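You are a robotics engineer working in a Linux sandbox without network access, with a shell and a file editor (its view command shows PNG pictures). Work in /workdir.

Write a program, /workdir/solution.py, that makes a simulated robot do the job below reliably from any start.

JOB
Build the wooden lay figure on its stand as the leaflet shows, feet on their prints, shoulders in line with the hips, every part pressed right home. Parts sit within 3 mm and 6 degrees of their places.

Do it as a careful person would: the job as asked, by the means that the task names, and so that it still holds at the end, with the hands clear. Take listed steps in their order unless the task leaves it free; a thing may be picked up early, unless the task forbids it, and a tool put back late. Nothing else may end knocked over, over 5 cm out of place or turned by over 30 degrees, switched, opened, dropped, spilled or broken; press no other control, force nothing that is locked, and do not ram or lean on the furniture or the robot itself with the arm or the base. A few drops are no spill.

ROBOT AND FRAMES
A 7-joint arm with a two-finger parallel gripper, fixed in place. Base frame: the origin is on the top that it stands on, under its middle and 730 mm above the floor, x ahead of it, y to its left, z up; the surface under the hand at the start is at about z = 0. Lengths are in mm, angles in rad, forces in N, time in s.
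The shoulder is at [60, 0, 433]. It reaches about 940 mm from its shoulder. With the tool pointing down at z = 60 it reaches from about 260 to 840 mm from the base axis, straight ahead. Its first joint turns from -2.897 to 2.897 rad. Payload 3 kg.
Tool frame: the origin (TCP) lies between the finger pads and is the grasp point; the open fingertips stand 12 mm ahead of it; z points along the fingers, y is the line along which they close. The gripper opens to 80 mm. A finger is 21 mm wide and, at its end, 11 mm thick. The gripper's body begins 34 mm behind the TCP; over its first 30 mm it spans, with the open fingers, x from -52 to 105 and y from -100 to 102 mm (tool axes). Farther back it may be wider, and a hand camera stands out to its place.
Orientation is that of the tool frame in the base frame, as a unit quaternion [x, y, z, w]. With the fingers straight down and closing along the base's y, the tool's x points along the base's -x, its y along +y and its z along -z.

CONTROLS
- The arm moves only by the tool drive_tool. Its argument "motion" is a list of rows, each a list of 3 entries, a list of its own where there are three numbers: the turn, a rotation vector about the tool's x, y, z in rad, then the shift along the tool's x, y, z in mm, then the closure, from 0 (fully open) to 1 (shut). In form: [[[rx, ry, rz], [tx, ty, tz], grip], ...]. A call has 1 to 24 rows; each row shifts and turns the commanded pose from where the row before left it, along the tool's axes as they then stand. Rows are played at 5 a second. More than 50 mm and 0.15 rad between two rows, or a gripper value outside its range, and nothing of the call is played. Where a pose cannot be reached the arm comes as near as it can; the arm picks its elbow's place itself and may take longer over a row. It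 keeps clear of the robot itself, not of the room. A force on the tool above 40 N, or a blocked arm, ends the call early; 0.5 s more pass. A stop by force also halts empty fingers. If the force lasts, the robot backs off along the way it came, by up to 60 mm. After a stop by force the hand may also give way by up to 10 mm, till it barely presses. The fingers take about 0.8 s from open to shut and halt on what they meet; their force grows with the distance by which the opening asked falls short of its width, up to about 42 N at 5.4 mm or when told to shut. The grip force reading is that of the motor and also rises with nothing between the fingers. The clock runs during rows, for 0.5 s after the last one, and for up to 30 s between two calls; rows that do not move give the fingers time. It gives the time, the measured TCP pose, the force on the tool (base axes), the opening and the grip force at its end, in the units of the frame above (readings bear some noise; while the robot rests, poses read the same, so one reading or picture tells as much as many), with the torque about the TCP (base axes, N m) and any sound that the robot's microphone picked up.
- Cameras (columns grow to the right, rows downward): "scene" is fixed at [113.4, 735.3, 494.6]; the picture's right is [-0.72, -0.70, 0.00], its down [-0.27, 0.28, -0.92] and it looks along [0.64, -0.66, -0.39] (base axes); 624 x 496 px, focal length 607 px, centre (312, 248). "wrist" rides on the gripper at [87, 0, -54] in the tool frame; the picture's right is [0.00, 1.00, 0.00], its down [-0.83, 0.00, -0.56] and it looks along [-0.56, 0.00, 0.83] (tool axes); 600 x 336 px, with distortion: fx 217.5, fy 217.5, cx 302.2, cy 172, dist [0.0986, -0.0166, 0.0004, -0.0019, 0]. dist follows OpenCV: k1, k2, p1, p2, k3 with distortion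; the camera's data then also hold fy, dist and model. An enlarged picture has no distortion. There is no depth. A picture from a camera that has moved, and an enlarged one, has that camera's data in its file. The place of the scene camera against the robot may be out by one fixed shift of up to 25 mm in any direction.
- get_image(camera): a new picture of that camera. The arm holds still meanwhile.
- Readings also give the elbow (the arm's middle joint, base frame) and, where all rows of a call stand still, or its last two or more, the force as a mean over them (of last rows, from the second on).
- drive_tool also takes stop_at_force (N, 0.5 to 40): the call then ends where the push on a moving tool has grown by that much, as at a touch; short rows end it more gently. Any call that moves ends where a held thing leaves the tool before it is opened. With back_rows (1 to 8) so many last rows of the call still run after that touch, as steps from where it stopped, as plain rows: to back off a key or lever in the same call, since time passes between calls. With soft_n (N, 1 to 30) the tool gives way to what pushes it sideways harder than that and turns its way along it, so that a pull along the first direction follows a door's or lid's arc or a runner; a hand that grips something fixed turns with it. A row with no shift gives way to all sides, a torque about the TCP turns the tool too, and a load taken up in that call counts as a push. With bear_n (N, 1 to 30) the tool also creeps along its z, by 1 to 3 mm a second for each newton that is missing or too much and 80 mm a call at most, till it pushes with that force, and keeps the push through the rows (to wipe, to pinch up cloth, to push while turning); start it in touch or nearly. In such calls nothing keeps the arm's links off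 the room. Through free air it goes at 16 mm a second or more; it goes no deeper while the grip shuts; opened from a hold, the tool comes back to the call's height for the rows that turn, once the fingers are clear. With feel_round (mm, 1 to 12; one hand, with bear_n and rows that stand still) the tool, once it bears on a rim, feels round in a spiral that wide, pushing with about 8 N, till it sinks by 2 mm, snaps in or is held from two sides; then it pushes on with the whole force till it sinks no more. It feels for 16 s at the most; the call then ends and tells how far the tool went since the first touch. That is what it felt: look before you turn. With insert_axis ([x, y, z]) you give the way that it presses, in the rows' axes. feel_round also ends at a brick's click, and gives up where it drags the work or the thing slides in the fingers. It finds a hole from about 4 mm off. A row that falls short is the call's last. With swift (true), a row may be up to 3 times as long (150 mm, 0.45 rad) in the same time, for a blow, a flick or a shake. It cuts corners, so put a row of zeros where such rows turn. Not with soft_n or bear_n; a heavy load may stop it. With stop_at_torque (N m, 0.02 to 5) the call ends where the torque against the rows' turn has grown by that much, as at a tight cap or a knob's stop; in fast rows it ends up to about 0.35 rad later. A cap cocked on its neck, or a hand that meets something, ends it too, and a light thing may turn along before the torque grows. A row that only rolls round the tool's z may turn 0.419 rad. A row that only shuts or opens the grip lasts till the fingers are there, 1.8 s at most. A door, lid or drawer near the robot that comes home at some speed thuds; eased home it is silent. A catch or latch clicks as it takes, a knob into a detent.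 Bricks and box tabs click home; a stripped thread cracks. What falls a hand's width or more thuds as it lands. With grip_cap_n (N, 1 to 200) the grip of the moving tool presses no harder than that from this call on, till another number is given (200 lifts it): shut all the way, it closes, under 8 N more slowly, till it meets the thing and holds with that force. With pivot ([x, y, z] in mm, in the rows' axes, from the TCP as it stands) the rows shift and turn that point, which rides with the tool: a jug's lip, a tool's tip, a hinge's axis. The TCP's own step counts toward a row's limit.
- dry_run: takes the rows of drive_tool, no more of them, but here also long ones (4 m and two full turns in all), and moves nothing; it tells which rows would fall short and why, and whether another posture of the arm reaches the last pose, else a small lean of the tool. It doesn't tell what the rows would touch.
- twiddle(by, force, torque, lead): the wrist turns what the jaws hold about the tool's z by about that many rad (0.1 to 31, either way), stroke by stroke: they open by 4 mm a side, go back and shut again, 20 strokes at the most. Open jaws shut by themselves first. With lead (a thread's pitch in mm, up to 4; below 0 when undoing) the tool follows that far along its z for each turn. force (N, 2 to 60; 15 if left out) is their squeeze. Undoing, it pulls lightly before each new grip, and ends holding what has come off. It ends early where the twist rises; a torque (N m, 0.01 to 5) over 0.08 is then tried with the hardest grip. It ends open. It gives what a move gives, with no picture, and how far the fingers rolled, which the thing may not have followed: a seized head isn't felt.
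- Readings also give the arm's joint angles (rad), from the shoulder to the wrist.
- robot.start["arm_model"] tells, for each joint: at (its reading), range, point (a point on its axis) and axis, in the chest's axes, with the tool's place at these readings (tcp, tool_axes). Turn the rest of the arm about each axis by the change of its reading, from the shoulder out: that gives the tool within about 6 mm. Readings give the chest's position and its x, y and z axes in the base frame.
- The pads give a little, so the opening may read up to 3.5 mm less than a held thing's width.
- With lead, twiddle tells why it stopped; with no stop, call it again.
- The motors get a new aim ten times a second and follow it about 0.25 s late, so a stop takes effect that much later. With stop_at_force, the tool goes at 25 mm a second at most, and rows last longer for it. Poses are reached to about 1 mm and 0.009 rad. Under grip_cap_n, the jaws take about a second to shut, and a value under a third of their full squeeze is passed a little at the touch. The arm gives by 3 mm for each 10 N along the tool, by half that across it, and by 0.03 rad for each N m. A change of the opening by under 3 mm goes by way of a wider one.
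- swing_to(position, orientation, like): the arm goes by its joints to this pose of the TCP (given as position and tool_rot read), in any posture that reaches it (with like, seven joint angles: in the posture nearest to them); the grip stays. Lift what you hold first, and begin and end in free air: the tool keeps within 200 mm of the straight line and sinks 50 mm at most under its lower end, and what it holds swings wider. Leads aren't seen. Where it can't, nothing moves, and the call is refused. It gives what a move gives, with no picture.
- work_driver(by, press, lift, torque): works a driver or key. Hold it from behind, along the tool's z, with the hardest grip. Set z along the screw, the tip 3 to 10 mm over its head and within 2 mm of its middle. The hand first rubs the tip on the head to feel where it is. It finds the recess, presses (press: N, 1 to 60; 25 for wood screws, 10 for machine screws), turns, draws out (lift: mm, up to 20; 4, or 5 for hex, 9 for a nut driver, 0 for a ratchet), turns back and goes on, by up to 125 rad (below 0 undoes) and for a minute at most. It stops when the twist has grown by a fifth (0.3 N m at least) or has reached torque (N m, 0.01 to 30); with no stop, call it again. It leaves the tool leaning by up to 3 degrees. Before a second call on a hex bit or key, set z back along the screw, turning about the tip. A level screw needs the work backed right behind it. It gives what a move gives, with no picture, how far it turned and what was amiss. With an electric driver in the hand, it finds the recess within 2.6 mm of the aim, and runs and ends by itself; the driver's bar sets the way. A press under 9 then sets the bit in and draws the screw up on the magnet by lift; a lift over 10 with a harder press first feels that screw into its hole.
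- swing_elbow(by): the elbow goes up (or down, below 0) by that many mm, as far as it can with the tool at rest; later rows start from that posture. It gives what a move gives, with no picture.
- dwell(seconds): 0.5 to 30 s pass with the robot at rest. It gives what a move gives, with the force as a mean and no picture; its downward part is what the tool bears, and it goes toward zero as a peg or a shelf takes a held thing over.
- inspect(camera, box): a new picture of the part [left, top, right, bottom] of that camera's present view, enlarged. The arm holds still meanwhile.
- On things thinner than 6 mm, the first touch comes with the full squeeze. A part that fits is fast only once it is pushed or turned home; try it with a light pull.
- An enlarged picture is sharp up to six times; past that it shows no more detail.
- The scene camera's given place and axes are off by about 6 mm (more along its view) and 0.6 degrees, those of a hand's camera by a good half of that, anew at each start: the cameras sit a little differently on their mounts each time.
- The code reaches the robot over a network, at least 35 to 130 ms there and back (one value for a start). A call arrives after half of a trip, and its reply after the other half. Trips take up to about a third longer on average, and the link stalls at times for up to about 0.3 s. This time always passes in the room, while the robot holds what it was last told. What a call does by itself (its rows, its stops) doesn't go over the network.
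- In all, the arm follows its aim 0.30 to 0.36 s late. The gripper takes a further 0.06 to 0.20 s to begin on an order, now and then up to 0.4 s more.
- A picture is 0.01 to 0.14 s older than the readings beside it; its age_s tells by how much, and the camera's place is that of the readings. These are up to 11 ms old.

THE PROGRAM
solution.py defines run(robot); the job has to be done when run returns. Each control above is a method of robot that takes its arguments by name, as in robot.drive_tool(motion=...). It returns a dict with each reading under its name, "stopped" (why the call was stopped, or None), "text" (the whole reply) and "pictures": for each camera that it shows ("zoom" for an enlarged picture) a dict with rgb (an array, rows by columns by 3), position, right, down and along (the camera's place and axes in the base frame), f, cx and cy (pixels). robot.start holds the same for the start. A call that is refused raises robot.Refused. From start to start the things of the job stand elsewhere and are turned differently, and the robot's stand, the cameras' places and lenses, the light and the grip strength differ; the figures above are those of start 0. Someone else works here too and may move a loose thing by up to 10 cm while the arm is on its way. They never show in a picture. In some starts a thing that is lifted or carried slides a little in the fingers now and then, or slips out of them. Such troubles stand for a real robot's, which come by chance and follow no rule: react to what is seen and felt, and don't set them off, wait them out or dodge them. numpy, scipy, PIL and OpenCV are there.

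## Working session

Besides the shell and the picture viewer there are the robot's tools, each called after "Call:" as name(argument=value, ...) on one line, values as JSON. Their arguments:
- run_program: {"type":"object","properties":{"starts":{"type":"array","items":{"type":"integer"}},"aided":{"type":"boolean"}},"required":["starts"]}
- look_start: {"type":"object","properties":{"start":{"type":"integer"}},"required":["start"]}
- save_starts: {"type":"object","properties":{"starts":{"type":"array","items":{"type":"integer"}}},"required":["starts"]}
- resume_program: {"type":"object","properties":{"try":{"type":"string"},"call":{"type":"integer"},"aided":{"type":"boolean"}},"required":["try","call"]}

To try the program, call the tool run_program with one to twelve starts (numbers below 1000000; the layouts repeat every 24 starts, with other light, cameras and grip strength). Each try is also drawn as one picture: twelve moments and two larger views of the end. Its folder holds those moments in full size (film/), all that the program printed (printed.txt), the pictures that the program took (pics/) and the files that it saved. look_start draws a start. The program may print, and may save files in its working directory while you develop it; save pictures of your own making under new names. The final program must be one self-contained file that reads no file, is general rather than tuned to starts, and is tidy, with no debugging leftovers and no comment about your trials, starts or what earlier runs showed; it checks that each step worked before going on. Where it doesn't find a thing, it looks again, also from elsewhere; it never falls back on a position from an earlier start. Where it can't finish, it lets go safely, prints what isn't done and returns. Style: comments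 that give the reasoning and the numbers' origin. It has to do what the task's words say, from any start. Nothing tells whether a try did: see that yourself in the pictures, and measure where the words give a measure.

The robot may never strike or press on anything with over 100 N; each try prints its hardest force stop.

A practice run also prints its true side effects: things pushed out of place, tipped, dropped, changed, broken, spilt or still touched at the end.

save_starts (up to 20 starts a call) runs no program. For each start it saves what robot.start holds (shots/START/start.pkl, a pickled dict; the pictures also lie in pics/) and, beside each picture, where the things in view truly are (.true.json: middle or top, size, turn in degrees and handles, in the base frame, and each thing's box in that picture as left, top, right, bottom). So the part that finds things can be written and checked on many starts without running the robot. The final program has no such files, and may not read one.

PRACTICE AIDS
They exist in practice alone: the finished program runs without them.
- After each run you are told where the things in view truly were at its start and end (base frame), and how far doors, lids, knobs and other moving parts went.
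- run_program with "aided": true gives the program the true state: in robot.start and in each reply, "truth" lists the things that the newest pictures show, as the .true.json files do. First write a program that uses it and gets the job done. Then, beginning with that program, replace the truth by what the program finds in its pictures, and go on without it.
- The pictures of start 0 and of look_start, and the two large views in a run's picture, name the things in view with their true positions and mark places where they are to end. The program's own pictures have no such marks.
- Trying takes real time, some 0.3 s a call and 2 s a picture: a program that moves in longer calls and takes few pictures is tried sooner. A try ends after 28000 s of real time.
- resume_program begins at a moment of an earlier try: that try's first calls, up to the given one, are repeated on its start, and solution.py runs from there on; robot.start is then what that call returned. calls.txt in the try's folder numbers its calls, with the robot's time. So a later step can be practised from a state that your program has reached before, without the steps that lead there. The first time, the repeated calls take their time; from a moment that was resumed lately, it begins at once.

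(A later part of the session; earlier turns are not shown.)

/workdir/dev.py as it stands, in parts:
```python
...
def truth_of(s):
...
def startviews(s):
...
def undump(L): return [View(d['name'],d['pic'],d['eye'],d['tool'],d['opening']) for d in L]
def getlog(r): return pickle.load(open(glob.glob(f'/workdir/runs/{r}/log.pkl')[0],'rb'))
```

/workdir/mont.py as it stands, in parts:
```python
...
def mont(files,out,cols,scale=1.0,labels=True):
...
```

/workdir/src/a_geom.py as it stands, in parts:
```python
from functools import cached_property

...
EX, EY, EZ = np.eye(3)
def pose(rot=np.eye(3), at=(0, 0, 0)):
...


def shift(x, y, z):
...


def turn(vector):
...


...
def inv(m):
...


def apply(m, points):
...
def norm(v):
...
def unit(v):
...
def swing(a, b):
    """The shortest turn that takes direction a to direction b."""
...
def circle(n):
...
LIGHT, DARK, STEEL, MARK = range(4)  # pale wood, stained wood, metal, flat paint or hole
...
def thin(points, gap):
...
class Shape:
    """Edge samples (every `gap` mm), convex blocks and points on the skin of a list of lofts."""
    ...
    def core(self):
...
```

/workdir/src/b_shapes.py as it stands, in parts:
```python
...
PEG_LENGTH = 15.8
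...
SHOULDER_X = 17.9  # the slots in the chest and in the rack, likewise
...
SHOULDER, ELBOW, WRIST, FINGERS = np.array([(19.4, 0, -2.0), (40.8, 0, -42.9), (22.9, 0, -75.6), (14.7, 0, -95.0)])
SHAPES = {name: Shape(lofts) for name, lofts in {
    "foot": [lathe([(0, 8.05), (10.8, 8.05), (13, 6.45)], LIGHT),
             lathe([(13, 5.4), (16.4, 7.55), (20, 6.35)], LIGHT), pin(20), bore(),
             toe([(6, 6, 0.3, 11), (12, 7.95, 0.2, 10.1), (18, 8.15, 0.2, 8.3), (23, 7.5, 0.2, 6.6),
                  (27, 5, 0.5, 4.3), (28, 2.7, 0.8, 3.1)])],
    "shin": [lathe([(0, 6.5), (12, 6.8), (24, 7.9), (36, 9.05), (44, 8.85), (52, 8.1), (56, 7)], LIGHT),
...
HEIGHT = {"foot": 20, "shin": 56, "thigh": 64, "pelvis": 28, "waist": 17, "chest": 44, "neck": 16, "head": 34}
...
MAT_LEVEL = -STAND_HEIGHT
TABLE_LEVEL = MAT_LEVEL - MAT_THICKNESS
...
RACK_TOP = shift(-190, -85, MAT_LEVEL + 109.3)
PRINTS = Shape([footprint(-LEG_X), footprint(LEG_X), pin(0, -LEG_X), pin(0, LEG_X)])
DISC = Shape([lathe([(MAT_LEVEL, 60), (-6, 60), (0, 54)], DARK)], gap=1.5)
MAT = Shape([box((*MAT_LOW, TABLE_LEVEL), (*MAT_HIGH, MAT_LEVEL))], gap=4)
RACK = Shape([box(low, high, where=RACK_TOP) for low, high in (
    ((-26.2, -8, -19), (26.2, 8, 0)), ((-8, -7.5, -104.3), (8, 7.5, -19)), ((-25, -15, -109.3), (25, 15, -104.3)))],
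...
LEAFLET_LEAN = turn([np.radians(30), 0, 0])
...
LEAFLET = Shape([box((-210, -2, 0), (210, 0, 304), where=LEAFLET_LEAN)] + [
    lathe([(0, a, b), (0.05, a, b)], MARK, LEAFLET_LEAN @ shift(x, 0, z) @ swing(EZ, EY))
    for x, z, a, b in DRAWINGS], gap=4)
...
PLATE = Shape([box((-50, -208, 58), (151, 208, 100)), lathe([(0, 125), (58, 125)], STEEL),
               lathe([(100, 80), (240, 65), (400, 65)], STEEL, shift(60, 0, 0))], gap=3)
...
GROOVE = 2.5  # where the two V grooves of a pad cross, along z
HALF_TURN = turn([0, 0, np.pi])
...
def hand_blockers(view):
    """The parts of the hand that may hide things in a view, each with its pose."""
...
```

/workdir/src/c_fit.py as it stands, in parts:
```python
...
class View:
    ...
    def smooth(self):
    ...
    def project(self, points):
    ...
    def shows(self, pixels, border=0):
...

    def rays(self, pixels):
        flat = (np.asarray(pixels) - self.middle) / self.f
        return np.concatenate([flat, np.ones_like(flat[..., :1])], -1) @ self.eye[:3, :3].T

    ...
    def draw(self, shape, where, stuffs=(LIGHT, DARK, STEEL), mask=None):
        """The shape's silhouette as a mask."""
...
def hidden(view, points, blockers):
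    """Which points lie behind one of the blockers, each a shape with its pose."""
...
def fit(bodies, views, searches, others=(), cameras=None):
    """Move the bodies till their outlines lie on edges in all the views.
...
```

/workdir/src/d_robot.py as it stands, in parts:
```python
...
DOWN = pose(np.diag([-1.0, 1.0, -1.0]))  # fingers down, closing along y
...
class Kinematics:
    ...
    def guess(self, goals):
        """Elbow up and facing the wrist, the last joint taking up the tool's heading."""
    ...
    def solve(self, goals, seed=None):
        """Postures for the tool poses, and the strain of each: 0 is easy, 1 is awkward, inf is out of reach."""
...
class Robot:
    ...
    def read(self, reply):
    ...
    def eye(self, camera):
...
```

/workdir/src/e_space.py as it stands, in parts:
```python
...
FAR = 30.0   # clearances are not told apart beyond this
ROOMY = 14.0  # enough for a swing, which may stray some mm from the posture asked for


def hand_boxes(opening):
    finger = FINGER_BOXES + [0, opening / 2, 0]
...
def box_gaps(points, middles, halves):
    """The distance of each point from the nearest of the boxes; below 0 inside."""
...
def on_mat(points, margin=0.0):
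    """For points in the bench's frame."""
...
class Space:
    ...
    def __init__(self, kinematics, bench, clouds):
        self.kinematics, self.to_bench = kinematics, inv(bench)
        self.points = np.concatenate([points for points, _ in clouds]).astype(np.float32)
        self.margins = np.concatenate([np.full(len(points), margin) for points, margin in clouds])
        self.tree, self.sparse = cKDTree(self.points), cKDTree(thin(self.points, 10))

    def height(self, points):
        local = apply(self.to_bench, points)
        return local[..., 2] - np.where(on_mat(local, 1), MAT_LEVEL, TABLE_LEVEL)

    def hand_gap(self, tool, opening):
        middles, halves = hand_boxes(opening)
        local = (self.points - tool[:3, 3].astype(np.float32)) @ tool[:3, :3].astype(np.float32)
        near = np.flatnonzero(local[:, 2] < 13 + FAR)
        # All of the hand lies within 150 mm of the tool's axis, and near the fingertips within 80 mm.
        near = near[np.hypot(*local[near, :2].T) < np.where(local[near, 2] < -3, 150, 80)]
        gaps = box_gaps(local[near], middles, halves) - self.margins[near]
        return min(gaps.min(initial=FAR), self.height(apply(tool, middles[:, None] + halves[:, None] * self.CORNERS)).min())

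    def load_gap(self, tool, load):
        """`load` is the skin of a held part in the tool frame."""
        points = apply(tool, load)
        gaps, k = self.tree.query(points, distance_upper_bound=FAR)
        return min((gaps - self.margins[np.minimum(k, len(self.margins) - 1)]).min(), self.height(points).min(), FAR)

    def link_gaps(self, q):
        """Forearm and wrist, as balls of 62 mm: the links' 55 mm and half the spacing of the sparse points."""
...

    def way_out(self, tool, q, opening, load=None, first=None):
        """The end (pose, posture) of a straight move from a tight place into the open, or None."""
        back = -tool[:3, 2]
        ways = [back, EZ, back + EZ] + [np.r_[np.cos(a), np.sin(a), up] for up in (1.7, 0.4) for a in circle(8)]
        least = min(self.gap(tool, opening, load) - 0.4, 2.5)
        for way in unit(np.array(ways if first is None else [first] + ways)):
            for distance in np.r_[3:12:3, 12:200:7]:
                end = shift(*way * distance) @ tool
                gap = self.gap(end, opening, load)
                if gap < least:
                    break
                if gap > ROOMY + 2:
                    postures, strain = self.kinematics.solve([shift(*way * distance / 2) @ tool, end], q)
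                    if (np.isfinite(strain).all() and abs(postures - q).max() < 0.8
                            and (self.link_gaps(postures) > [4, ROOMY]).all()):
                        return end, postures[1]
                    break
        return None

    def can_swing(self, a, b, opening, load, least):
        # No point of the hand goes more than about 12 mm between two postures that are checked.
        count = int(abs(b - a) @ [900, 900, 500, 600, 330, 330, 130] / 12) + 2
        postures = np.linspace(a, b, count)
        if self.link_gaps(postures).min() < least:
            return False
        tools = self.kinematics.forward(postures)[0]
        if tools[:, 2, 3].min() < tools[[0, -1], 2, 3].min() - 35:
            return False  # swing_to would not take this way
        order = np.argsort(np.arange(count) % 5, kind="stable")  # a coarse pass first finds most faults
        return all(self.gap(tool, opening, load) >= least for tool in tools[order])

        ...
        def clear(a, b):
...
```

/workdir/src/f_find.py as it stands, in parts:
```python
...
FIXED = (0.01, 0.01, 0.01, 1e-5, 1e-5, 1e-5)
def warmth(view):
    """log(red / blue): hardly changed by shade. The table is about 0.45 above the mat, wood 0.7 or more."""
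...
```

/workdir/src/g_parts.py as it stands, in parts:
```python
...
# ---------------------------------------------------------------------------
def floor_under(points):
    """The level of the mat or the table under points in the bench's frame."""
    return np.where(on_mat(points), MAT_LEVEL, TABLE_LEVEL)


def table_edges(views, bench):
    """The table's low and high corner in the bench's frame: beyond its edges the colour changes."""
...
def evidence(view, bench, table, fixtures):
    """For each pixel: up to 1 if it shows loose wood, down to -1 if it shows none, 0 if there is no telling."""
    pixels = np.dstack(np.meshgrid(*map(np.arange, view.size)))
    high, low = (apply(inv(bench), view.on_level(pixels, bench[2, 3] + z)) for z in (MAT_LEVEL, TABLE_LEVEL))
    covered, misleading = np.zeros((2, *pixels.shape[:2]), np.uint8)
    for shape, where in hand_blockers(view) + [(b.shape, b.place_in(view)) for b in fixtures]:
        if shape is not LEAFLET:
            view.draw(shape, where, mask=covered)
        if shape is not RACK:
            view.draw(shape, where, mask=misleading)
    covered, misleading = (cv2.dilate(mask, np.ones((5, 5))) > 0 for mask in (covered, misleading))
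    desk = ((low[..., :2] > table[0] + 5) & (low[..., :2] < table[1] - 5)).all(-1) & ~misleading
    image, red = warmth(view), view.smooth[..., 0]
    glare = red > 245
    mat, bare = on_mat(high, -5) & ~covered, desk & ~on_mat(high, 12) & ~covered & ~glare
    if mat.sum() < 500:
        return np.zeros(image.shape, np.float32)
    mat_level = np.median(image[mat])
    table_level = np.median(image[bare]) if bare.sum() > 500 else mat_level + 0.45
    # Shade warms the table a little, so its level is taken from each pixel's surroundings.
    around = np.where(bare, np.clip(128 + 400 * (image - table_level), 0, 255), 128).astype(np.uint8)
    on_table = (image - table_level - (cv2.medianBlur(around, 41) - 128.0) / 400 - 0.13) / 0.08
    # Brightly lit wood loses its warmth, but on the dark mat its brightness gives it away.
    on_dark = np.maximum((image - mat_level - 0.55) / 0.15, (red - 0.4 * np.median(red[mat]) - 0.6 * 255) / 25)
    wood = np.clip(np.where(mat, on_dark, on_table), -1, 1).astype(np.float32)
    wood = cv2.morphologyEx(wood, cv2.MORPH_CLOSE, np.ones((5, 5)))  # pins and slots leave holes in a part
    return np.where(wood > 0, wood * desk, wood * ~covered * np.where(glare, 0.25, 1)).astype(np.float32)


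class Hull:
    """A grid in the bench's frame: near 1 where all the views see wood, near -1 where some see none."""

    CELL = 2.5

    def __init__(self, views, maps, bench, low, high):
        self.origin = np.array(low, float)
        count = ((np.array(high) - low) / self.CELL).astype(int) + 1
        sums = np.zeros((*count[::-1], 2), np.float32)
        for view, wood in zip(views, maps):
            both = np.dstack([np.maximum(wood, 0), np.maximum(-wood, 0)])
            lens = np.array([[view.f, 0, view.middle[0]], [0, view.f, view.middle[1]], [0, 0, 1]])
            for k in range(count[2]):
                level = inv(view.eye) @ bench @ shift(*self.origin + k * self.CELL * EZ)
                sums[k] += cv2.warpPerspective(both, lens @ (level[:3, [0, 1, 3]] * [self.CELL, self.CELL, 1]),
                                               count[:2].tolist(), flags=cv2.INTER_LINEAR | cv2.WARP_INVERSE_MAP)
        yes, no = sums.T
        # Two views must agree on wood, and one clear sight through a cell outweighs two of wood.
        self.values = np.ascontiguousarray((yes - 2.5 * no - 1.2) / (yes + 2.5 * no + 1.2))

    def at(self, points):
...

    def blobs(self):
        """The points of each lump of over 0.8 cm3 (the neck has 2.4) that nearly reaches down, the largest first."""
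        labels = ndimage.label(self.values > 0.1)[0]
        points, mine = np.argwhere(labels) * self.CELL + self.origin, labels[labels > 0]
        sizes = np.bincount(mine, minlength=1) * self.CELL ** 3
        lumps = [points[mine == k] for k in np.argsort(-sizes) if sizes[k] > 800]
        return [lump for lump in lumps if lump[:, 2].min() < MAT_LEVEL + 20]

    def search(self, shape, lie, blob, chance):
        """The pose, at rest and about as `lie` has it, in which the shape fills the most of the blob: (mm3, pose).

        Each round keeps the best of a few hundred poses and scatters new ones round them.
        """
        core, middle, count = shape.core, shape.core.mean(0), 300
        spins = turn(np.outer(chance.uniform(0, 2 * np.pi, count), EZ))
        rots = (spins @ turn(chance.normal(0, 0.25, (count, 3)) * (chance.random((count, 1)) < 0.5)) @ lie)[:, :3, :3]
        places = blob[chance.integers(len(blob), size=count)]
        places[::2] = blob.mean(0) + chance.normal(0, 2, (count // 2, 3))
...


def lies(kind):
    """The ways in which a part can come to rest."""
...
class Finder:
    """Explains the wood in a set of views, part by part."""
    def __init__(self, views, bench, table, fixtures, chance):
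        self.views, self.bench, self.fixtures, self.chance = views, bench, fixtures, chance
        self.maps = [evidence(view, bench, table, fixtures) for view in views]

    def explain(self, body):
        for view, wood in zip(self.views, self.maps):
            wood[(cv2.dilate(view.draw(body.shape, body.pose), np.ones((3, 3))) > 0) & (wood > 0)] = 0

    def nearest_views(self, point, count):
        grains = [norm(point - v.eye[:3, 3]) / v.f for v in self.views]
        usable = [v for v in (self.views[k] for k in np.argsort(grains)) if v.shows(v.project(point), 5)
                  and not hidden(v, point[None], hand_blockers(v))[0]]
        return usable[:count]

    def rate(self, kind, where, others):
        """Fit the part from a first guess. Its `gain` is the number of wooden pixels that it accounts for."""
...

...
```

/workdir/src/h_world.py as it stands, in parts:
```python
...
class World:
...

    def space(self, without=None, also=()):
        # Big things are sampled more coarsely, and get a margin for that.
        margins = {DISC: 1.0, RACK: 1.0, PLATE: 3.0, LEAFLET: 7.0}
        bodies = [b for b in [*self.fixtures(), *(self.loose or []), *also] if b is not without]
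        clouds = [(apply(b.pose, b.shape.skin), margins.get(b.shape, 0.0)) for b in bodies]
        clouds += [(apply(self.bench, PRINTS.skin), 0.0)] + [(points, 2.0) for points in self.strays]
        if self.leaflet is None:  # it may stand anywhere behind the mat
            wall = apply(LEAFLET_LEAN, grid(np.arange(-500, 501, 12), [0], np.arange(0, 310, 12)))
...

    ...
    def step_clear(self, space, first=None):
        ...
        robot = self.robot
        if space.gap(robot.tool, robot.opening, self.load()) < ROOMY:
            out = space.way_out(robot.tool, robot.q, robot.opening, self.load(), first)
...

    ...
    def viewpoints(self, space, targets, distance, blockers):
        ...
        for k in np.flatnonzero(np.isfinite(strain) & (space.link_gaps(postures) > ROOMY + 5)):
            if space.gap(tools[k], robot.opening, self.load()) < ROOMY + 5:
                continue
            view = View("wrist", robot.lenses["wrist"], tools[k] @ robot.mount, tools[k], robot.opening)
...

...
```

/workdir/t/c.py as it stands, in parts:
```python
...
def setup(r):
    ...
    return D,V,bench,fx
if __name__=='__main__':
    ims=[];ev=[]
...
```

View /workdir/v/a.jpg

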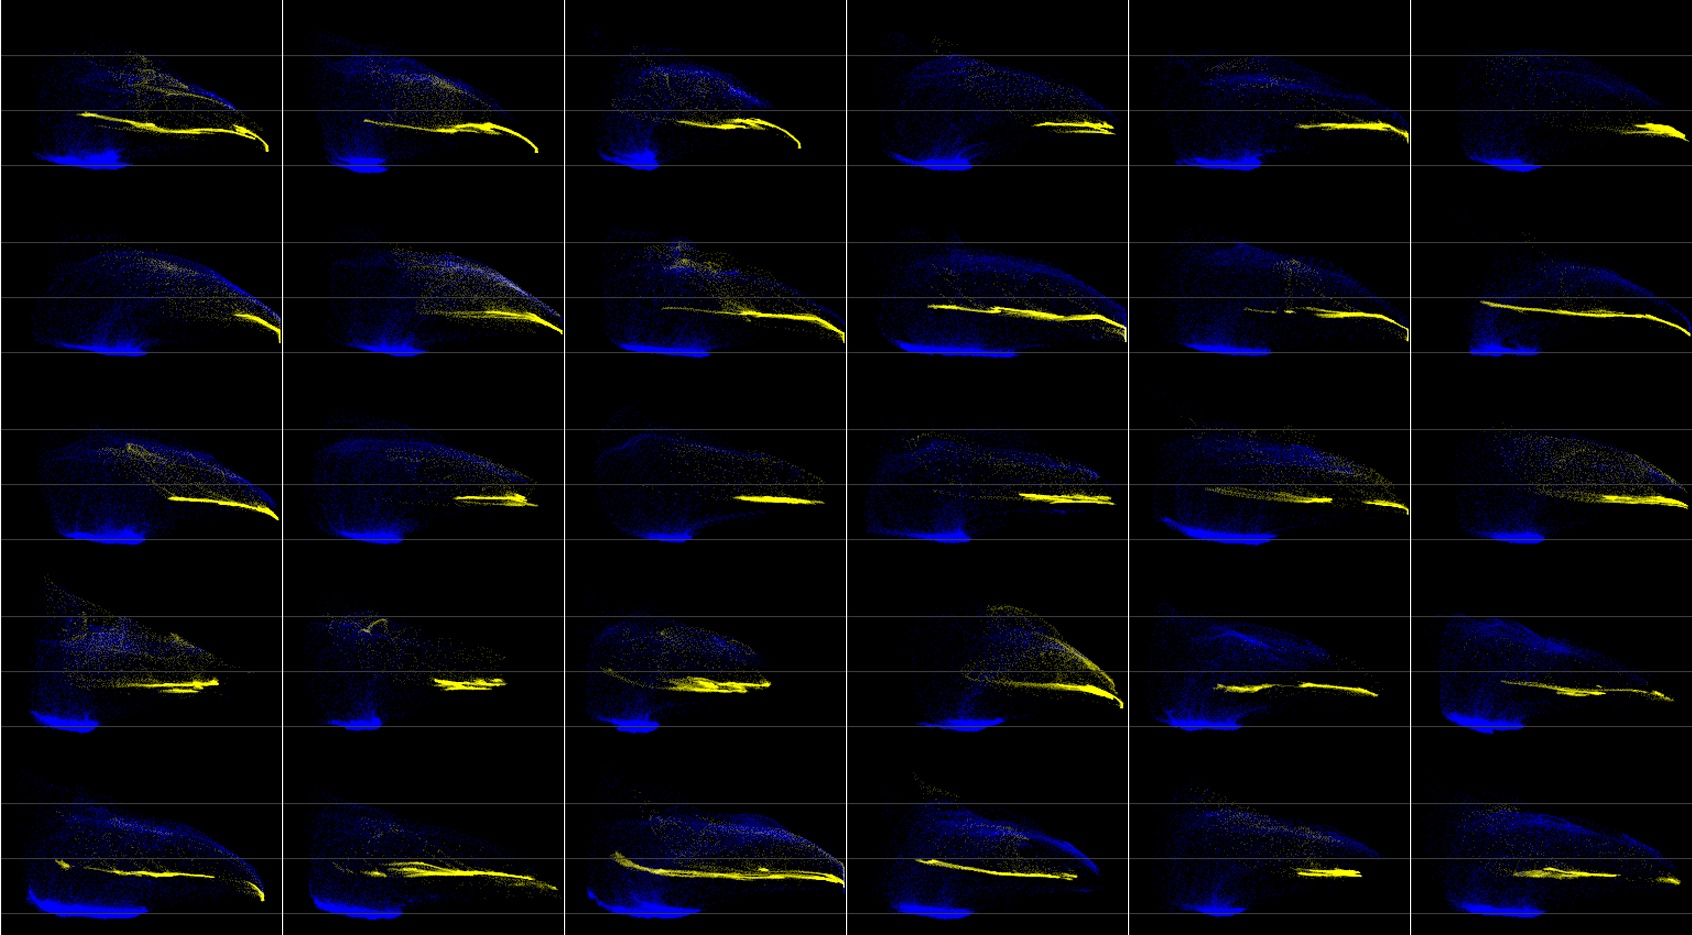

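```bash
cd /workdir && python3 - <<'E'
s=open('src/g_parts.py').read()
a=s.index('    image, red = warmth(view)'); b=s.index('class Hull')
s=s[:a]+'''    image, light = warmth(view), view.smooth[..., 1]
    mat, bare = on_mat(high, -5) & ~covered, desk & ~on_mat(high, 12) & ~covered
    if (mat | bare).sum() < 3000:
        return np.zeros(image.shape, np.float32)
    plain = np.percentile(image[bare], 30) if bare.sum() > 1500 else np.percentile(image[mat], 30) + 0.38
    # Shade warms the table a little and glare cools it, so its warmth is taken at each brightness.
    levels = np.arange(0, 256, 10)
    curve = [image[bare & (abs(light - level) < 6)] for level in levels]
    curve = [min(np.percentile(c, 40), plain + 0.12 * (1 - level / 255)) if len(c) > 100 else plain
             for c, level in zip(curve, levels)]
    lead = np.interp(light, [110, 255], [0.38, 0.1])  # wood is that much warmer than an equally bright table
    wood = (image - np.interp(light, levels, curve) - 0.45 * lead) / (0.25 * lead)
    if mat.sum() > 1500:  # on the dark mat, brightness gives away even the wood that glare has bleached
        dark, cool = np.percentile(light[mat], 50), np.percentile(image[mat], 40)
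        wood = np.where(mat, np.maximum((image - cool - 0.5) / 0.15, (light - 0.5 * dark - 115) / 25), wood)
    wood = cv2.morphologyEx(np.clip(wood, -1, 1).astype(np.float32), cv2.MORPH_CLOSE, np.ones((5, 5)))  # pins, slots
    return np.where(wood > 0, wood * desk, wood * ~covered * np.where(light > 240, 0.4, 1)).astype(np.float32)


'''+s[b:]
s=s.replace('''        self.values = np.ascontiguousarray((yes - 2.5 * no - 1.2) / (yes + 2.5 * no + 1.2))
''','''        self.values = np.full(count, -1, np.float32)
        self.values[1:-1, 1:-1, 1:-1] = ((yes - 2.5 * no - 1.2) / (yes + 2.5 * no + 1.2))[1:-1, 1:-1, 1:-1]
''')
a=s.index('    def rate(self')
s=s[:a]+'''    def rate(self, kind, where):
        """The part, fitted from a first guess. Its merit grows with the wooden pixels that it accounts for."""
        part = Part(kind, where, (3, 3, 3, 0.15, 0.15, 0.15))
        fit([part], self.nearest_views(part.middle(), 6), (4, 2.5, 1.5), self.known)
        inside = np.concatenate([wood[view.draw(part.shape, part.pose, (LIGHT, DARK)) > 0] * view.grain(part.middle())
                                 for view, wood in zip(self.views, self.maps)])
        part.merit = inside.sum() * part.support
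        part.likely = part.support > 0.42 and inside.sum() > 0.25 * abs(inside).sum() + 30
        return part

    def readings(self, hull, blob, kinds):
        """The parts and poses that the blob may be, the best first."""
        guesses = [(*hull.search(SHAPES[kind], lie, blob, self.chance), kind) for kind in kinds for lie in lies(kind)
                   if SHAPES[kind].volume < 3.5 * len(blob) * hull.CELL ** 3]
        guesses.sort(key=lambda guess: -guess[0])
        tried = []
        for _, where, kind in guesses[:6]:
            # A hull hardly tells a part's two ends apart, so it is also tried turned round.
            middle = shift(*apply(where, SHAPES[kind].core.mean(0)))
            flips = [HALF_TURN] if kind == "foot" or kind != "arm" and where[2, 2] < 0.7 else []
            for flip in [np.eye(4)] + flips:
                start = Part(kind, self.bench @ middle @ flip @ inv(middle) @ where)
                if not any(start.like(other, 3) for other in tried):
                    tried.append(start)
        return sorted((self.rate(start.kind, start.pose) for start in tried), key=lambda part: -part.merit)

    def find(self, wanted, low, high):
        """Parts for the list of kinds, as far as they are found, and the points of the lumps left over."""
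        sites, strays = [], []
        for slot in RACK_SLOTS if "arm" in wanted else []:
            arm = self.rate("arm", self.bench @ slot)
            if arm.likely and arm.like(Part("arm", self.bench @ slot), 6):
                sites.append([arm])
                self.explain(arm)
        blobs = Hull(self.views, self.maps, self.bench, low, high).blobs()
        while blobs:
            blob = blobs.pop(0)
            hull = Hull(self.views, self.maps, self.bench, blob.min(0) - 25, blob.max(0) + 25)
            blob = blob[hull.at(blob) > 0.1]  # what the parts found so far leave of it
            if Hull.matters(blob):
                site = [part for part in self.readings(hull, blob, set(wanted)) if part.likely]
                if site:
                    sites.append(site)
                    self.explain(site[0])
                    blobs.append(blob)
                else:
                    strays.append(apply(self.bench, blob))
        # The kit is known, so each site gets the kind that suits the whole best.
        choices = [[next((part for part in site if part.kind == kind), None) for kind in wanted] for site in sites]
        worth = np.reshape([[part.merit if part else 0 for part in row] for row in choices], (len(sites), len(wanted)))
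        chosen = {i: choices[i][j] for i, j in zip(*linear_sum_assignment(-worth)) if choices[i][j]}
        for i, part in chosen.items():
            rival = max((other.merit for other in sites[i] if not other.like(part, 5)), default=0)
            part.sure = part.support > 0.6 and rival < 0.8 * part.merit
        strays += [apply(site[0].pose, site[0].shape.skin) for i, site in enumerate(sites) if i not in chosen]
        return list(chosen.values()), strays
'''
s=s.replace('''        self.views, self.bench, self.fixtures, self.chance = views, bench, fixtures, chance
''','''        self.views, self.bench, self.known, self.chance = views, bench, list(fixtures), chance
''')
s=s.replace('''    def explain(self, body):
        for view, wood in zip(self.views, self.maps):
            wood[(cv2.dilate(view.draw(body.shape, body.pose), np.ones((3, 3))) > 0) & (wood > 0)] = 0
''','''    def explain(self, part):
        self.known.append(part)
        for view, wood in zip(self.views, self.maps):
            wood[(cv2.dilate(view.draw(part.shape, part.pose), np.ones((3, 3))) > 0) & (wood > 0)] = 0
''')
s=s.replace('''        grains = [norm(point - v.eye[:3, 3]) / v.f for v in self.views]
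        usable = [v for v in (self.views[k] for k in np.argsort(grains)) if v.shows(v.project(point), 5)
                  and not hidden(v, point[None], hand_blockers(v))[0]]
        return usable[:count]
''','''        usable = [v for v in self.views if v.shows(v.project(point), 5) and not hidden(v, point[None], hand_blockers(v))]
        return sorted(usable, key=lambda view: view.grain(point))[:count]
''')
a=s.index('    def blobs(self)'); b=s.index('    def search(')
s=s[:a]+'''    @staticmethod
    def matters(blob):
        """A lump of over 0.8 cm3 (the neck has 2.3) that doesn't float."""
        return len(blob) * Hull.CELL ** 3 > 800 and blob[:, 2].min() < MAT_LEVEL + 20

    def blobs(self):
        """The points of each lump, the largest first."""
        labels = ndimage.label(self.values > 0.1)[0]
        points, mine = np.argwhere(labels) * self.CELL + self.origin, labels[labels > 0]
        return sorted(filter(self.matters, (points[mine == k] for k in np.unique(mine))), key=len, reverse=True)

'''+s[b:]
s=s.replace('''def floor_under(points):''','''class Part(Body):
    """A piece of the figure. `sure` says whether its kind and pose are beyond doubt."""

    def __init__(self, kind, where, doubt=FIXED, held=False):
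        super().__init__(SHAPES[kind], where, doubt, held, shift(*SHAPES[kind].centre))
        self.kind, self.sure, self.likely, self.merit = kind, False, False, 0.0

    def middle(self):
        return apply(self.pose, self.shape.centre)

    def twins(self, count=12):
        """Poses in which it looks just the same."""
        spins = circle({"foot": 1, "arm": 1, "pelvis": 2, "chest": 2}.get(self.kind, count))
        return self.pose @ turn(np.outer(spins, EZ))

    def like(self, other, within):
        """Whether the other is of its kind and has no point more than `within` mm from its place on this one."""
        corners = np.c_[self.shape.corners, np.ones(len(self.shape.corners))].T
        return self.kind == other.kind and np.linalg.norm((self.twins(36) - other.pose) @ corners, axis=1).max(1).min() < within


def floor_under(points):''',1)
open('src/g_parts.py','w').write(s)
s=open('src/c_fit.py').read()
s=s.replace('''    def rays(self, pixels):''','''    def grain(self, point):
        """The size of a pixel at the point, in mm."""
        return apply(inv(self.eye), point)[2] / self.f

    def rays(self, pixels):''')
open('src/c_fit.py','w').write(s)
s=open('src/b_shapes.py').read()
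s=s.replace('''PRINTS = Shape(''','''RACK_SLOTS = [RACK_TOP @ turn(a * EZ) @ shift(SHOULDER_X, 0, 0) for a in (0, np.pi)]
PRINTS = Shape(''')
open('src/b_shapes.py','w').write(s)
E
cat > t/d.py <<'E'
from t.c import *
KIT="foot foot shin shin thigh thigh pelvis waist chest arm arm neck head".split()
def truths(r,bench): return [(t['name'].split()[-1].replace('ball','waist').replace('piece','neck'),np.array(t['centre']),t.get('tilt')) for t in truth_of(int(r.split('start')[1])%24)]
if __name__=='__main__':
  for r in sys.argv[1:]:
    D,V,bench,fx=setup(r); t=time.time(); table=table_edges(V,bench)
    F=Finder(V,bench,table,fx,np.random.default_rng(0)); T=truths(r,bench)
    P,S=F.find(KIT,(-420,-230,TABLE_LEVEL-3),(420,240,100))
    print(r,table.ravel(),'%.0fs'%(time.time()-t),len(P),'strays',[(np.round(apply(inv(bench),s.mean(0))).tolist(),len(s)) for s in S])
    o=[]
    for p in P:
        n,tc,tilt=min(T,key=lambda x:norm(x[1]-p.middle())); tl=np.degrees(np.arccos(np.clip(p.pose[2,2],-1,1)))
        bad=n!=p.kind or norm(tc-p.middle())>3 or abs(tl-tilt)>8
        if bad or not p.sure: o.append('%s%s(%s) t%d/%d s%.2f d%.1f %s'%('BAD ' if bad else '',p.kind,n,tl,tilt,p.support,norm(tc-p.middle()),'sure' if p.sure else '?'))
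    print('   ',' | '.join(o),flush=True)
E
export OMP_NUM_THREADS=1; (./py t/d.py 012_start26 012_start47 013_start25 013_start28 013_start31 > /tmp/o1 2>&1 & ./py t/d.py 013_start32 013_start33 013_start38 013_start39 013_start41 >/tmp/o2 2>&1; wait); cat /tmp/o1 /tmp/o2
```

```text
012_start26 [-710. -560.  462.  221.] 38s 13 strays [([406.0, 20.0, 8.0], 547)]
    
012_start47 [-710. -560.  441.  224.] 34s 13 strays []
    
013_start25 [-710. -560.  441.  221.] 35s 13 strays []
    waist(waist) t1/0 s0.70 d1.5 ? | foot(foot) t91/93 s0.52 d1.3 ?
013_start28 [-710. -560.  441.  221.] 40s 13 strays []
    waist(waist) t1/0 s0.78 d0.5 ?
013_start31 [-710. -560.  444.  221.] 35s 13 strays []
    waist(waist) t5/0 s0.67 d1.1 ?
013_start32 [-710. -560.  444.  221.] 39s 13 strays []
    foot(foot) t6/0 s0.52 d1.7 ? | neck(neck) t92/93 s0.72 d0.8 ?
013_start33 [-710. -560.  441.  221.] 34s 13 strays []
    waist(waist) t0/0 s0.85 d0.6 ? | neck(neck) t91/93 s0.68 d1.3 ?
013_start38 [-710. -560.  441.  221.] 37s 13 strays []
    BAD chest(chest) t86/93 s0.45 d5.3 ?
013_start39 [-710. -560.  441.  221.] 35s 13 strays []
    head(head) t82/84 s0.90 d0.8 ? | waist(waist) t2/0 s0.83 d0.1 ? | BAD foot(foot) t10/0 s0.51 d3.1 ?
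013_start41 [-710. -560.  441.  221.] 38s 13 strays []
    waist(waist) t30/29 s0.77 d1.1 ?
```

```bash
cd /workdir && cat > t/f.py <<'E'
from dev import *
best=[]
for r in ['012_start26','012_start47']+['013_start%d'%s for s in (25,28,31,32,33,38,39,41)]:
    D=getlog(r)
    for v in undump(D['looks'][1]):
        L=D['leaflet']@LEAFLET_LEAN
        c=apply(L,[(210,0,304),(-210,0,304),(-210,0,0),(210,0,0)]); p=v.project(c)
        if v.shows(p,-20).all(): best.append((cv2.contourArea(p.astype(np.float32)),v,p))
import glob
print(len(best), glob.glob('runs/00[3-9]*/pics/*zoom*.png')[:0])
S=[startviews(s)[1] for s in (0,)]
best.sort(key=lambda b:-b[0]); ims=[]
for a,v,p in best[:2]:
    H=cv2.getPerspectiveTransform(p.astype(np.float32),np.float32([(0,0),(840,0),(840,608),(0,608)]))
    ims.append(cv2.warpPerspective(v.rgb[:,:,::-1],H,(840,608),flags=cv2.INTER_CUBIC))
mont(ims,'v/a.jpg',2,1)
E
./py t/f.py; ls runs/003_start9/pics | head -30
```

```text
16 []
000_scene.json
000_scene.png
000_wrist.json
000_wrist.png
```

View /workdir/v/a.jpg

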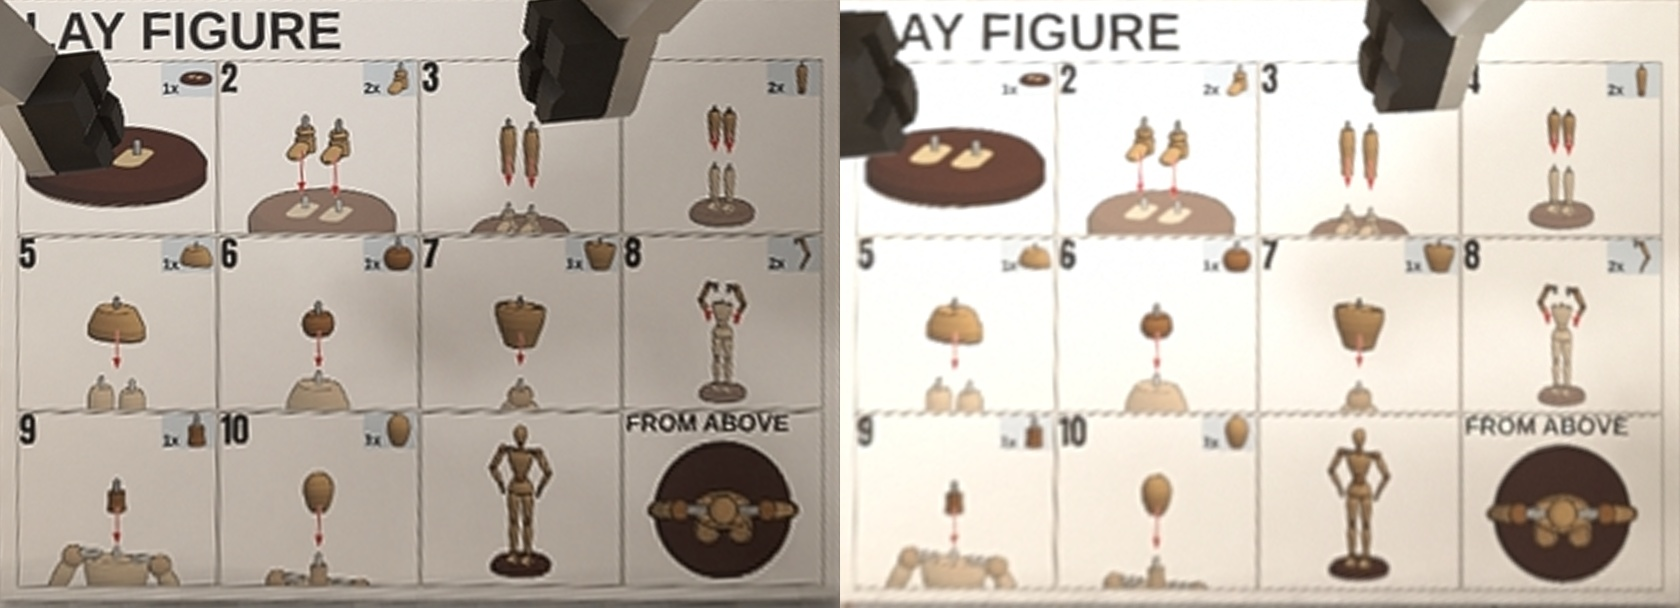

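```bash
cd /workdir && python3 - <<'E'
s=open('src/e_space.py').read()
s=s.replace('''ROOMY = 14.0  # enough for a swing, which may stray some mm from the posture asked for
''','''ROOMY = 14.0  # enough for a swing, which may stray some mm from the posture asked for
TIGHT = 2.5  # the least for a straight move: a part's place and the hand's are each good to about 1 mm
CRUISE = TABLE_LEVEL + 100  # swings pass over the tallest loose part (82 mm), in case one has been moved
''')
a=s.index('    def hand_gap'); b=s.index('    def load_gap')
s=s[:a]+'''    def corners(self, tool, opening):
        middles, halves = hand_boxes(opening)
        return apply(tool, middles[:, None] + halves[:, None] * self.CORNERS).reshape(-1, 3)

    def hand_gap(self, tool, opening):
        local = (self.points - tool[:3, 3].astype(np.float32)) @ tool[:3, :3].astype(np.float32)
        near = np.flatnonzero(local[:, 2] < 13 + FAR)
        # All of the hand lies within 150 mm of the tool's axis, and near the fingertips within 80 mm.
        near = near[np.hypot(*local[near, :2].T) < np.where(local[near, 2] < -3, 150, 80)]
        gaps = box_gaps(local[near], *hand_boxes(opening)) - self.margins[near]
        # Brushing the table does no harm, so it may come nearer than other things.
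        return min(gaps.min(initial=FAR), self.height(self.corners(tool, opening)).min() + 1.5)

'''+s[b:]
a=s.index('    def way_out'); b=s.index('    def can_swing')
s=s[:a]+'''    def in_the_open(self, tool, opening, load=None, slack=0.0):
        points = np.concatenate([self.corners(tool, opening)] + ([] if load is None else [apply(tool, load)]))
        return (apply(self.to_bench, points)[:, 2].min() > CRUISE - slack
                and self.gap(tool, opening, load) > ROOMY + 2 - slack)

    def way_out(self, tool, q, opening, load=None, first=None):
        """The end (pose, posture) of a straight move from a tight place into the open, or None."""
        back = -tool[:3, 2]
        ways = [back, EZ, back + EZ] + [np.r_[np.cos(a), np.sin(a), up] for up in (3.5, 1.7, 0.7) for a in circle(8)]
        least = min(self.gap(tool, opening, load) - 0.5, 4)
        for way in unit(np.array(ways if first is None else [first] + ways)):
            for distance in np.r_[3:15:3, 15:230:7]:
                end = shift(*way * distance) @ tool
                if self.gap(end, opening, load) < least:
                    break
                if distance > 25 and self.in_the_open(end, opening, load):
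                    postures, strain = self.kinematics.solve([shift(*way * distance / 2) @ tool, end], q)
                    if (np.isfinite(strain).all() and abs(postures - q).max() < 0.9
                            and (self.link_gaps(postures) > [4, ROOMY]).all()):
                        return end, postures[1]
                    break
        return None

'''+s[b:]
s=s.replace("tools[[0, -1], 2, 3].min() - 35:\n            return False  # swing_to would not take this way","tools[[0, -1], 2, 3].min() - 15:\n            return False  # it would sag toward the parts")
open('src/e_space.py','w').write(s)
s=open('src/h_world.py').read()
s=s.replace('''    def space(self, without=None, also=()):''','''    def space(self, without=(), also=()):''')
s=s.replace("*also] if b is not without]","*also] if b not in without]")
s=s.replace('''        clouds += [(apply(self.bench, PRINTS.skin), 0.0)] + [(points, 2.0) for points in self.strays]
''','''        clouds += [(apply(self.bench, PRINTS.skin), 0.0), (apply(self.bench, MAT_RIM), -1.0)]
        clouds += [(points, 2.0) for points in self.strays]
''')
s=s.replace("if space.gap(robot.tool, robot.opening, self.load()) < ROOMY:","if not space.in_the_open(robot.tool, robot.opening, self.load(), slack=4):")
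s=s.replace('''            if space.gap(tools[k], robot.opening, self.load()) < ROOMY + 5:
''','''            if not space.in_the_open(tools[k], robot.opening, self.load(), slack=-3):
''')
open('src/h_world.py','w').write(s)
s=open('src/b_shapes.py').read()
s=s.replace('''RACK = Shape(''','''MAT_RIM = MAT.points[MAT.points[:, 2] == MAT_LEVEL]
RACK = Shape(''')
open('src/b_shapes.py','w').write(s)
E
cat > src/i_plan.py <<'E'


# ---------------------------------------------------------------------------
# Choosing a grip with which a part can be both taken and put in its place.
# ---------------------------------------------------------------------------
def holds(kind):
    """Where a part has two opposite faces for the pads: (pose with y along the closing line, width, cost)."""
    if kind == "arm":
        found = [(shift(*SHOULDER) @ turn(a * EZ) @ DOWN, 17.6, 0) for a in circle(2)]
        # Farther from the peg, a slight turn in the fingers moves it more.
        for a, b, share, width, cost in ((SHOULDER, ELBOW, 0.4, 15.2, 0.4), (SHOULDER, ELBOW, 0.6, 14.2, 0.6),
                                         (ELBOW, WRIST, 0.38, 12.9, 1.5)):
            along = shift(*a + share * (b - a)) @ swing(EZ, b - a)
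            found += [(along @ turn(c * EZ), width, cost) for c in circle(12)]
        return found
    # The widest ring near the top (height, width, spin, cost), so that the squeeze has no slope to act on.
    rings = {"foot": [(16.4, 15.1, a, 0) for a in circle(12)], "shin": [(40, 18, 0, 0)], "thigh": [(50, 22.8, 0, 0)],
             "pelvis": [(10, 32.8, 0, 0), (8, 52.2, np.pi / 2, 1)], "waist": [(8.5, 25.8, 0, 0)],
             "chest": [(27, 33.8, 0, 0), (39, 54.5, np.pi / 2, 1)], "neck": [(11, 13.4, 0, 0)],
             "head": [(20, 25.3, 0, 0)]}[kind]
    if kind != "head":  # the pin is a last resort: a short slide and the part is gone
        rings += [(HEIGHT[kind] + 5, 5, a, 1.5) for a in circle(12)[:{"foot": 12, "pelvis": 6, "chest": 6}.get(kind, 1)]]
    return [(shift(0, 0, z) @ turn(a * EZ) @ DOWN, width, cost) for z, width, a, cost in rings]


# Where on the pad the part is touched (x, z, cost): the nearer to its border, the sooner it is lost.
CONTACTS = sorted(((x, z, (x / 7) ** 2 + ((z - GROOVE) / 7) ** 2) for x in (0, -3, 3, -6, 6)
                   for z in (GROOVE, 5, 7, 8.5, 10, 11)), key=lambda contact: contact[2])


def lift_for(kind, pose_, bench):
    """How far a part has to rise to be free: out of the rack's slot, or just off the table."""
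    racked = kind == "arm" and apply(inv(bench), pose_[:3, 3])[2] > RACK_TOP[2, 3] - 10
    return PEG_LENGTH + 5 if racked else 5.0


def outward(kind, pose_):
    """The way to leave by: an upright arm moves aside as it rises, so that its hand stays clear."""
    return EZ + pose_[:3, 0] if kind == "arm" and pose_[2, 2] > 0.9 else EZ


class Stop:
    """Where the hand holds a part at rest, with its ways in and out when empty and when laden."""

    def __init__(self, place, tool, opening, empty, laden, cost):
        self.place, self.tool, self.opening, self.empty, self.laden, self.cost = place, tool, opening, empty, laden, cost


class Site:
    """The poses that a part has, or may be given, at one end of a move; each with a cost."""

    def __init__(self, world, kind, places, costs=0.0, lift=5.0, without=()):
        self.kind, self.places, self.lift = kind, np.array(places), lift
        self.costs = np.broadcast_to(costs, len(places))
        self.space, self.kinematics = world.space(without), world.robot.kinematics

    def rough(self, grips):
        """Postures and costs for each grip (rows) and place (columns), leaving obstacles aside."""
        tools = self.places[None] @ grips[:, None]
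        costs, postures = np.full(tools.shape[:2], np.inf), np.zeros((*tools.shape[:2], 7))
        down, askew = -tools[..., 2, 2], abs(tools[..., 2, 1])
        wrist = tools[..., :3, 3] - 180 * tools[..., :3, 2]
        sane = (down > -0.3) & (self.space.height(wrist) > 60) & (askew < 0.55)
        if sane.any():
            postures[sane], costs[sane] = self.kinematics.solve(tools[sane])
            costs[sane] += np.where(self.space.link_gaps(postures[sane]) > 5, 0, np.inf)
        return postures, costs + self.costs + 1.2 * (1 - down) + 2 * askew

    def stop(self, grip, width, postures, costs, limit):
        """The cheapest clear way to hold the part here with that grip, if there is one that costs under `limit`."""
        best, shape = None, SHAPES[self.kind]
        load = apply(inv(grip), thin(shape.skin, 4))
        for k in np.argsort(costs):
            if costs[k] >= limit:
                break
            tool = self.places[k] @ grip
            for spare, price in ((16, 0), (8, 0.4)):
                opening = width + spare
                gap = self.space.hand_gap(tool, opening)
                cost = costs[k] + price + 1.5 * max(0, 1 - gap / 8) ** 2
                if gap < TIGHT or cost >= limit:
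                    continue
                q, strain = self.kinematics.solve(tool, postures[k])
                lifted = shift(0, 0, self.lift) @ tool
                if not np.isfinite(strain[0]) or self.space.hand_gap(lifted, width) < TIGHT:
                    break
                laden = self.space.way_out(lifted, q[0], width, load, outward(self.kind, self.places[k]))
                empty = laden and self.space.plus(apply(self.places[k], shape.skin)).way_out(tool, q[0], opening)
                if empty:
                    best, limit = Stop(self.places[k], tool, opening, empty, laden, cost), cost - 0.1
                    break
        return best


class Move:
    """The cheapest grip for taking a part from one site to another; `cost` is inf if there is none."""

    def __init__(self, part, source, target):
        self.part, self.cost = part, np.inf
        options = [(frame @ turn(tilt * EY), width, cost) for frame, width, cost in holds(part.kind)
                   for tilt in np.radians([0, *np.outer([12, 24, 35, 45, 57, 70, 90], [1, -1]).ravel()])]
        frames = np.array([frame for frame, _, _ in options])
        taking, leaving = source.rough(frames), target.rough(frames)
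        floors = [cost + a.min() + b.min() for (_, _, cost), a, b in zip(options, taking[1], leaving[1])]
        tries = sorted((floor + contact[2], k, contact) for k, floor in enumerate(floors) for contact in CONTACTS)
        for floor, k, (x, z, price) in tries:
            if floor >= min(self.cost - 0.15, 9):
                break
            frame, width, cost = options[k]
            grip = frame @ shift(-x, 0, -z)
            # The rest of the part has to stay 0.8 mm clear of the fingers, but for a bulge of 0.5 mm beside the touch.
            if box_gaps(apply(inv(grip), part.shape.skin), *hand_boxes(width + 2.6)).min() < 0.8:
                continue
            budget = min(self.cost, 9) - cost - price
            take = source.stop(grip, width, taking[0][k], taking[1][k], budget - leaving[1][k].min())
            leave = take and target.stop(grip, width, leaving[0][k], leaving[1][k], budget - take.cost)
            if leave:
                self.grip, self.width, self.contact, self.take, self.leave = grip, width, np.array([x, 0, z]), take, leave
                self.cost = cost + price + take.cost + leave.cost
E
python3 - <<'E'
s=open('/workdir/src/e_space.py').read()
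s=s.replace('''        self.kinematics, self.to_bench = kinematics, inv(bench)
''','''        self.kinematics, self.to_bench = kinematics, inv(bench)
''')
s=s.replace('''    def height(self, points):''','''    def plus(self, points):
        """The same with one more obstacle for the hand, small enough not to matter to the arm."""
        more = copy(self)
        more.points, more.margins = np.r_[self.points, np.float32(points)], np.r_[self.margins, np.zeros(len(points))]
        return more

    def height(self, points):''')
open('/workdir/src/e_space.py','w').write(s)
s=open('/workdir/src/a_geom.py').read()
s=s.replace("from functools import cached_property","from copy import copy\nfrom functools import cached_property")
open('/workdir/src/a_geom.py','w').write(s)
E
./py -c "
from dev import *
for t in truth_of(7): print(t)
print(len(MAT_RIM), [(k,len(s.skin)) for k,s in SHAPES.items()], len(DISC.skin),len(RACK.skin),len(PLATE.skin),len(LEAFLET.skin))
"
```

```text
{'name': 'wooden pelvis', 'centre': [282.0, 95.0, 27.0], 'size': [51.0, 32.0, 38.0], 'yaw': -12.0, 'tilt': 0, 'foot_top_z': [8.0, 46.0], 'box': [367, 227, 391, 253]}
{'name': 'wooden arm', 'centre': [352.0, 15.0, 73.0], 'size': [52.0, 18.0, 102.0], 'yaw': -180.0, 'tilt': 2, 'foot_top_z': [21.0, 126.0], 'box': [308, 186, 328, 245]}
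{'name': 'wooden arm', 'centre': [506.0, -6.0, 33.0], 'size': [52.0, 18.0, 102.0], 'yaw': 158.0, 'tilt': 115, 'foot_top_z': [-12.0, 78.0], 'box': [222, 245, 277, 288]}
{'name': 'wooden foot', 'centre': [623.0, 200.0, 23.0], 'size': [18.0, 37.0, 30.0], 'yaw': -82.0, 'tilt': 0, 'foot_top_z': [8.0, 38.0], 'box': [312, 339, 332, 365]}
{'name': 'wooden shin', 'centre': [586.0, 263.0, 41.0], 'size': [18.0, 18.0, 66.0], 'yaw': -127.0, 'tilt': 0, 'foot_top_z': [8.0, 74.0], 'box': [375, 311, 390, 362]}
{'name': 'wooden thigh', 'centre': [848.0, 55.0, 45.0], 'size': [23.0, 23.0, 74.0], 'yaw': -136.0, 'tilt': 0, 'foot_top_z': [8.0, 82.0], 'box': [79, 353, 105, 415]}
{'name': 'wooden foot', 'centre': [873.0, 113.0, 23.0], 'size': [18.0, 37.0, 30.0], 'yaw': 19.0, 'tilt': 0, 'foot_top_z': [8.0, 38.0], 'box': [97, 421, 132, 452]}
{'name': 'wooden shin', 'centre': [873.0, 235.0, 41.0], 'size': [18.0, 18.0, 66.0], 'yaw': 57.0, 'tilt': 0, 'foot_top_z': [8.0, 74.0], 'box': [191, 436, 213, 496]}
{'name': 'wooden thigh', 'centre': [820.0, 140.0, 45.0], 'size': [23.0, 23.0, 74.0], 'yaw': -20.0, 'tilt': 0, 'foot_top_z': [8.0, 82.0], 'box': [156, 366, 180, 430]}
{'name': 'waist ball', 'centre': [442.0, -34.0, 22.0], 'size': [27.0, 27.0, 27.0], 'yaw': 133.0, 'tilt': 0, 'foot_top_z': [8.0, 35.0], 'box': [255, 248, 270, 264]}
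{'name': 'wooden chest', 'centre': [591.0, -1.0, 35.0], 'size': [53.0, 33.0, 54.0], 'yaw': -147.0, 'tilt': 0, 'foot_top_z': [8.0, 62.0], 'box': [204, 269, 228, 309]}
{'name': 'neck piece', 'centre': [473.0, 212.0, 21.0], 'size': [16.0, 16.0, 26.0], 'yaw': -58.0, 'tilt': 0, 'foot_top_z': [8.0, 34.0], 'box': [382, 294, 393, 313]}
{'name': 'egg-shaped head', 'centre': [366.0, 56.0, 25.0], 'size': [25.0, 25.0, 34.0], 'yaw': 110.0, 'tilt': 0, 'foot_top_z': [8.0, 42.0], 'box': [326, 240, 342, 261]}
{'name': 'lay figure leaflet', 'centre': [577.0, -201.0, 133.0], 'size': [420.0, 193.0, 265.0], 'yaw': 176.0, 'tilt': 0, 'foot_top_z': [0.0, 265.0], 'box': [0, 86, 261, 347]}
{'name': 'figure stand', 'centre': [580.0, 100.0, 23.0], 'size': [120.0, 120.0, 30.0], 'yaw': -180.0, 'tilt': 0, 'foot_top_z': [8.0, 38.0], 'box': [234, 290, 322, 343]}
{'name': 'lay figure work mat', 'centre': [580.0, 110.0, 59.0], 'size': [620.0, 340.0, 118.0], 'yaw': -180.0, 'tilt': 0, 'foot_top_z': [0.0, 118.0], 'box': [1, 192, 485, 496]}
480 [('foot', 674), ('shin', 924), ('thigh', 1320), ('pelvis', 1502), ('waist', 584), ('chest', 1994), ('neck', 344), ('head', 756), ('arm', 1598)] 2122 1448 8484 1650
```

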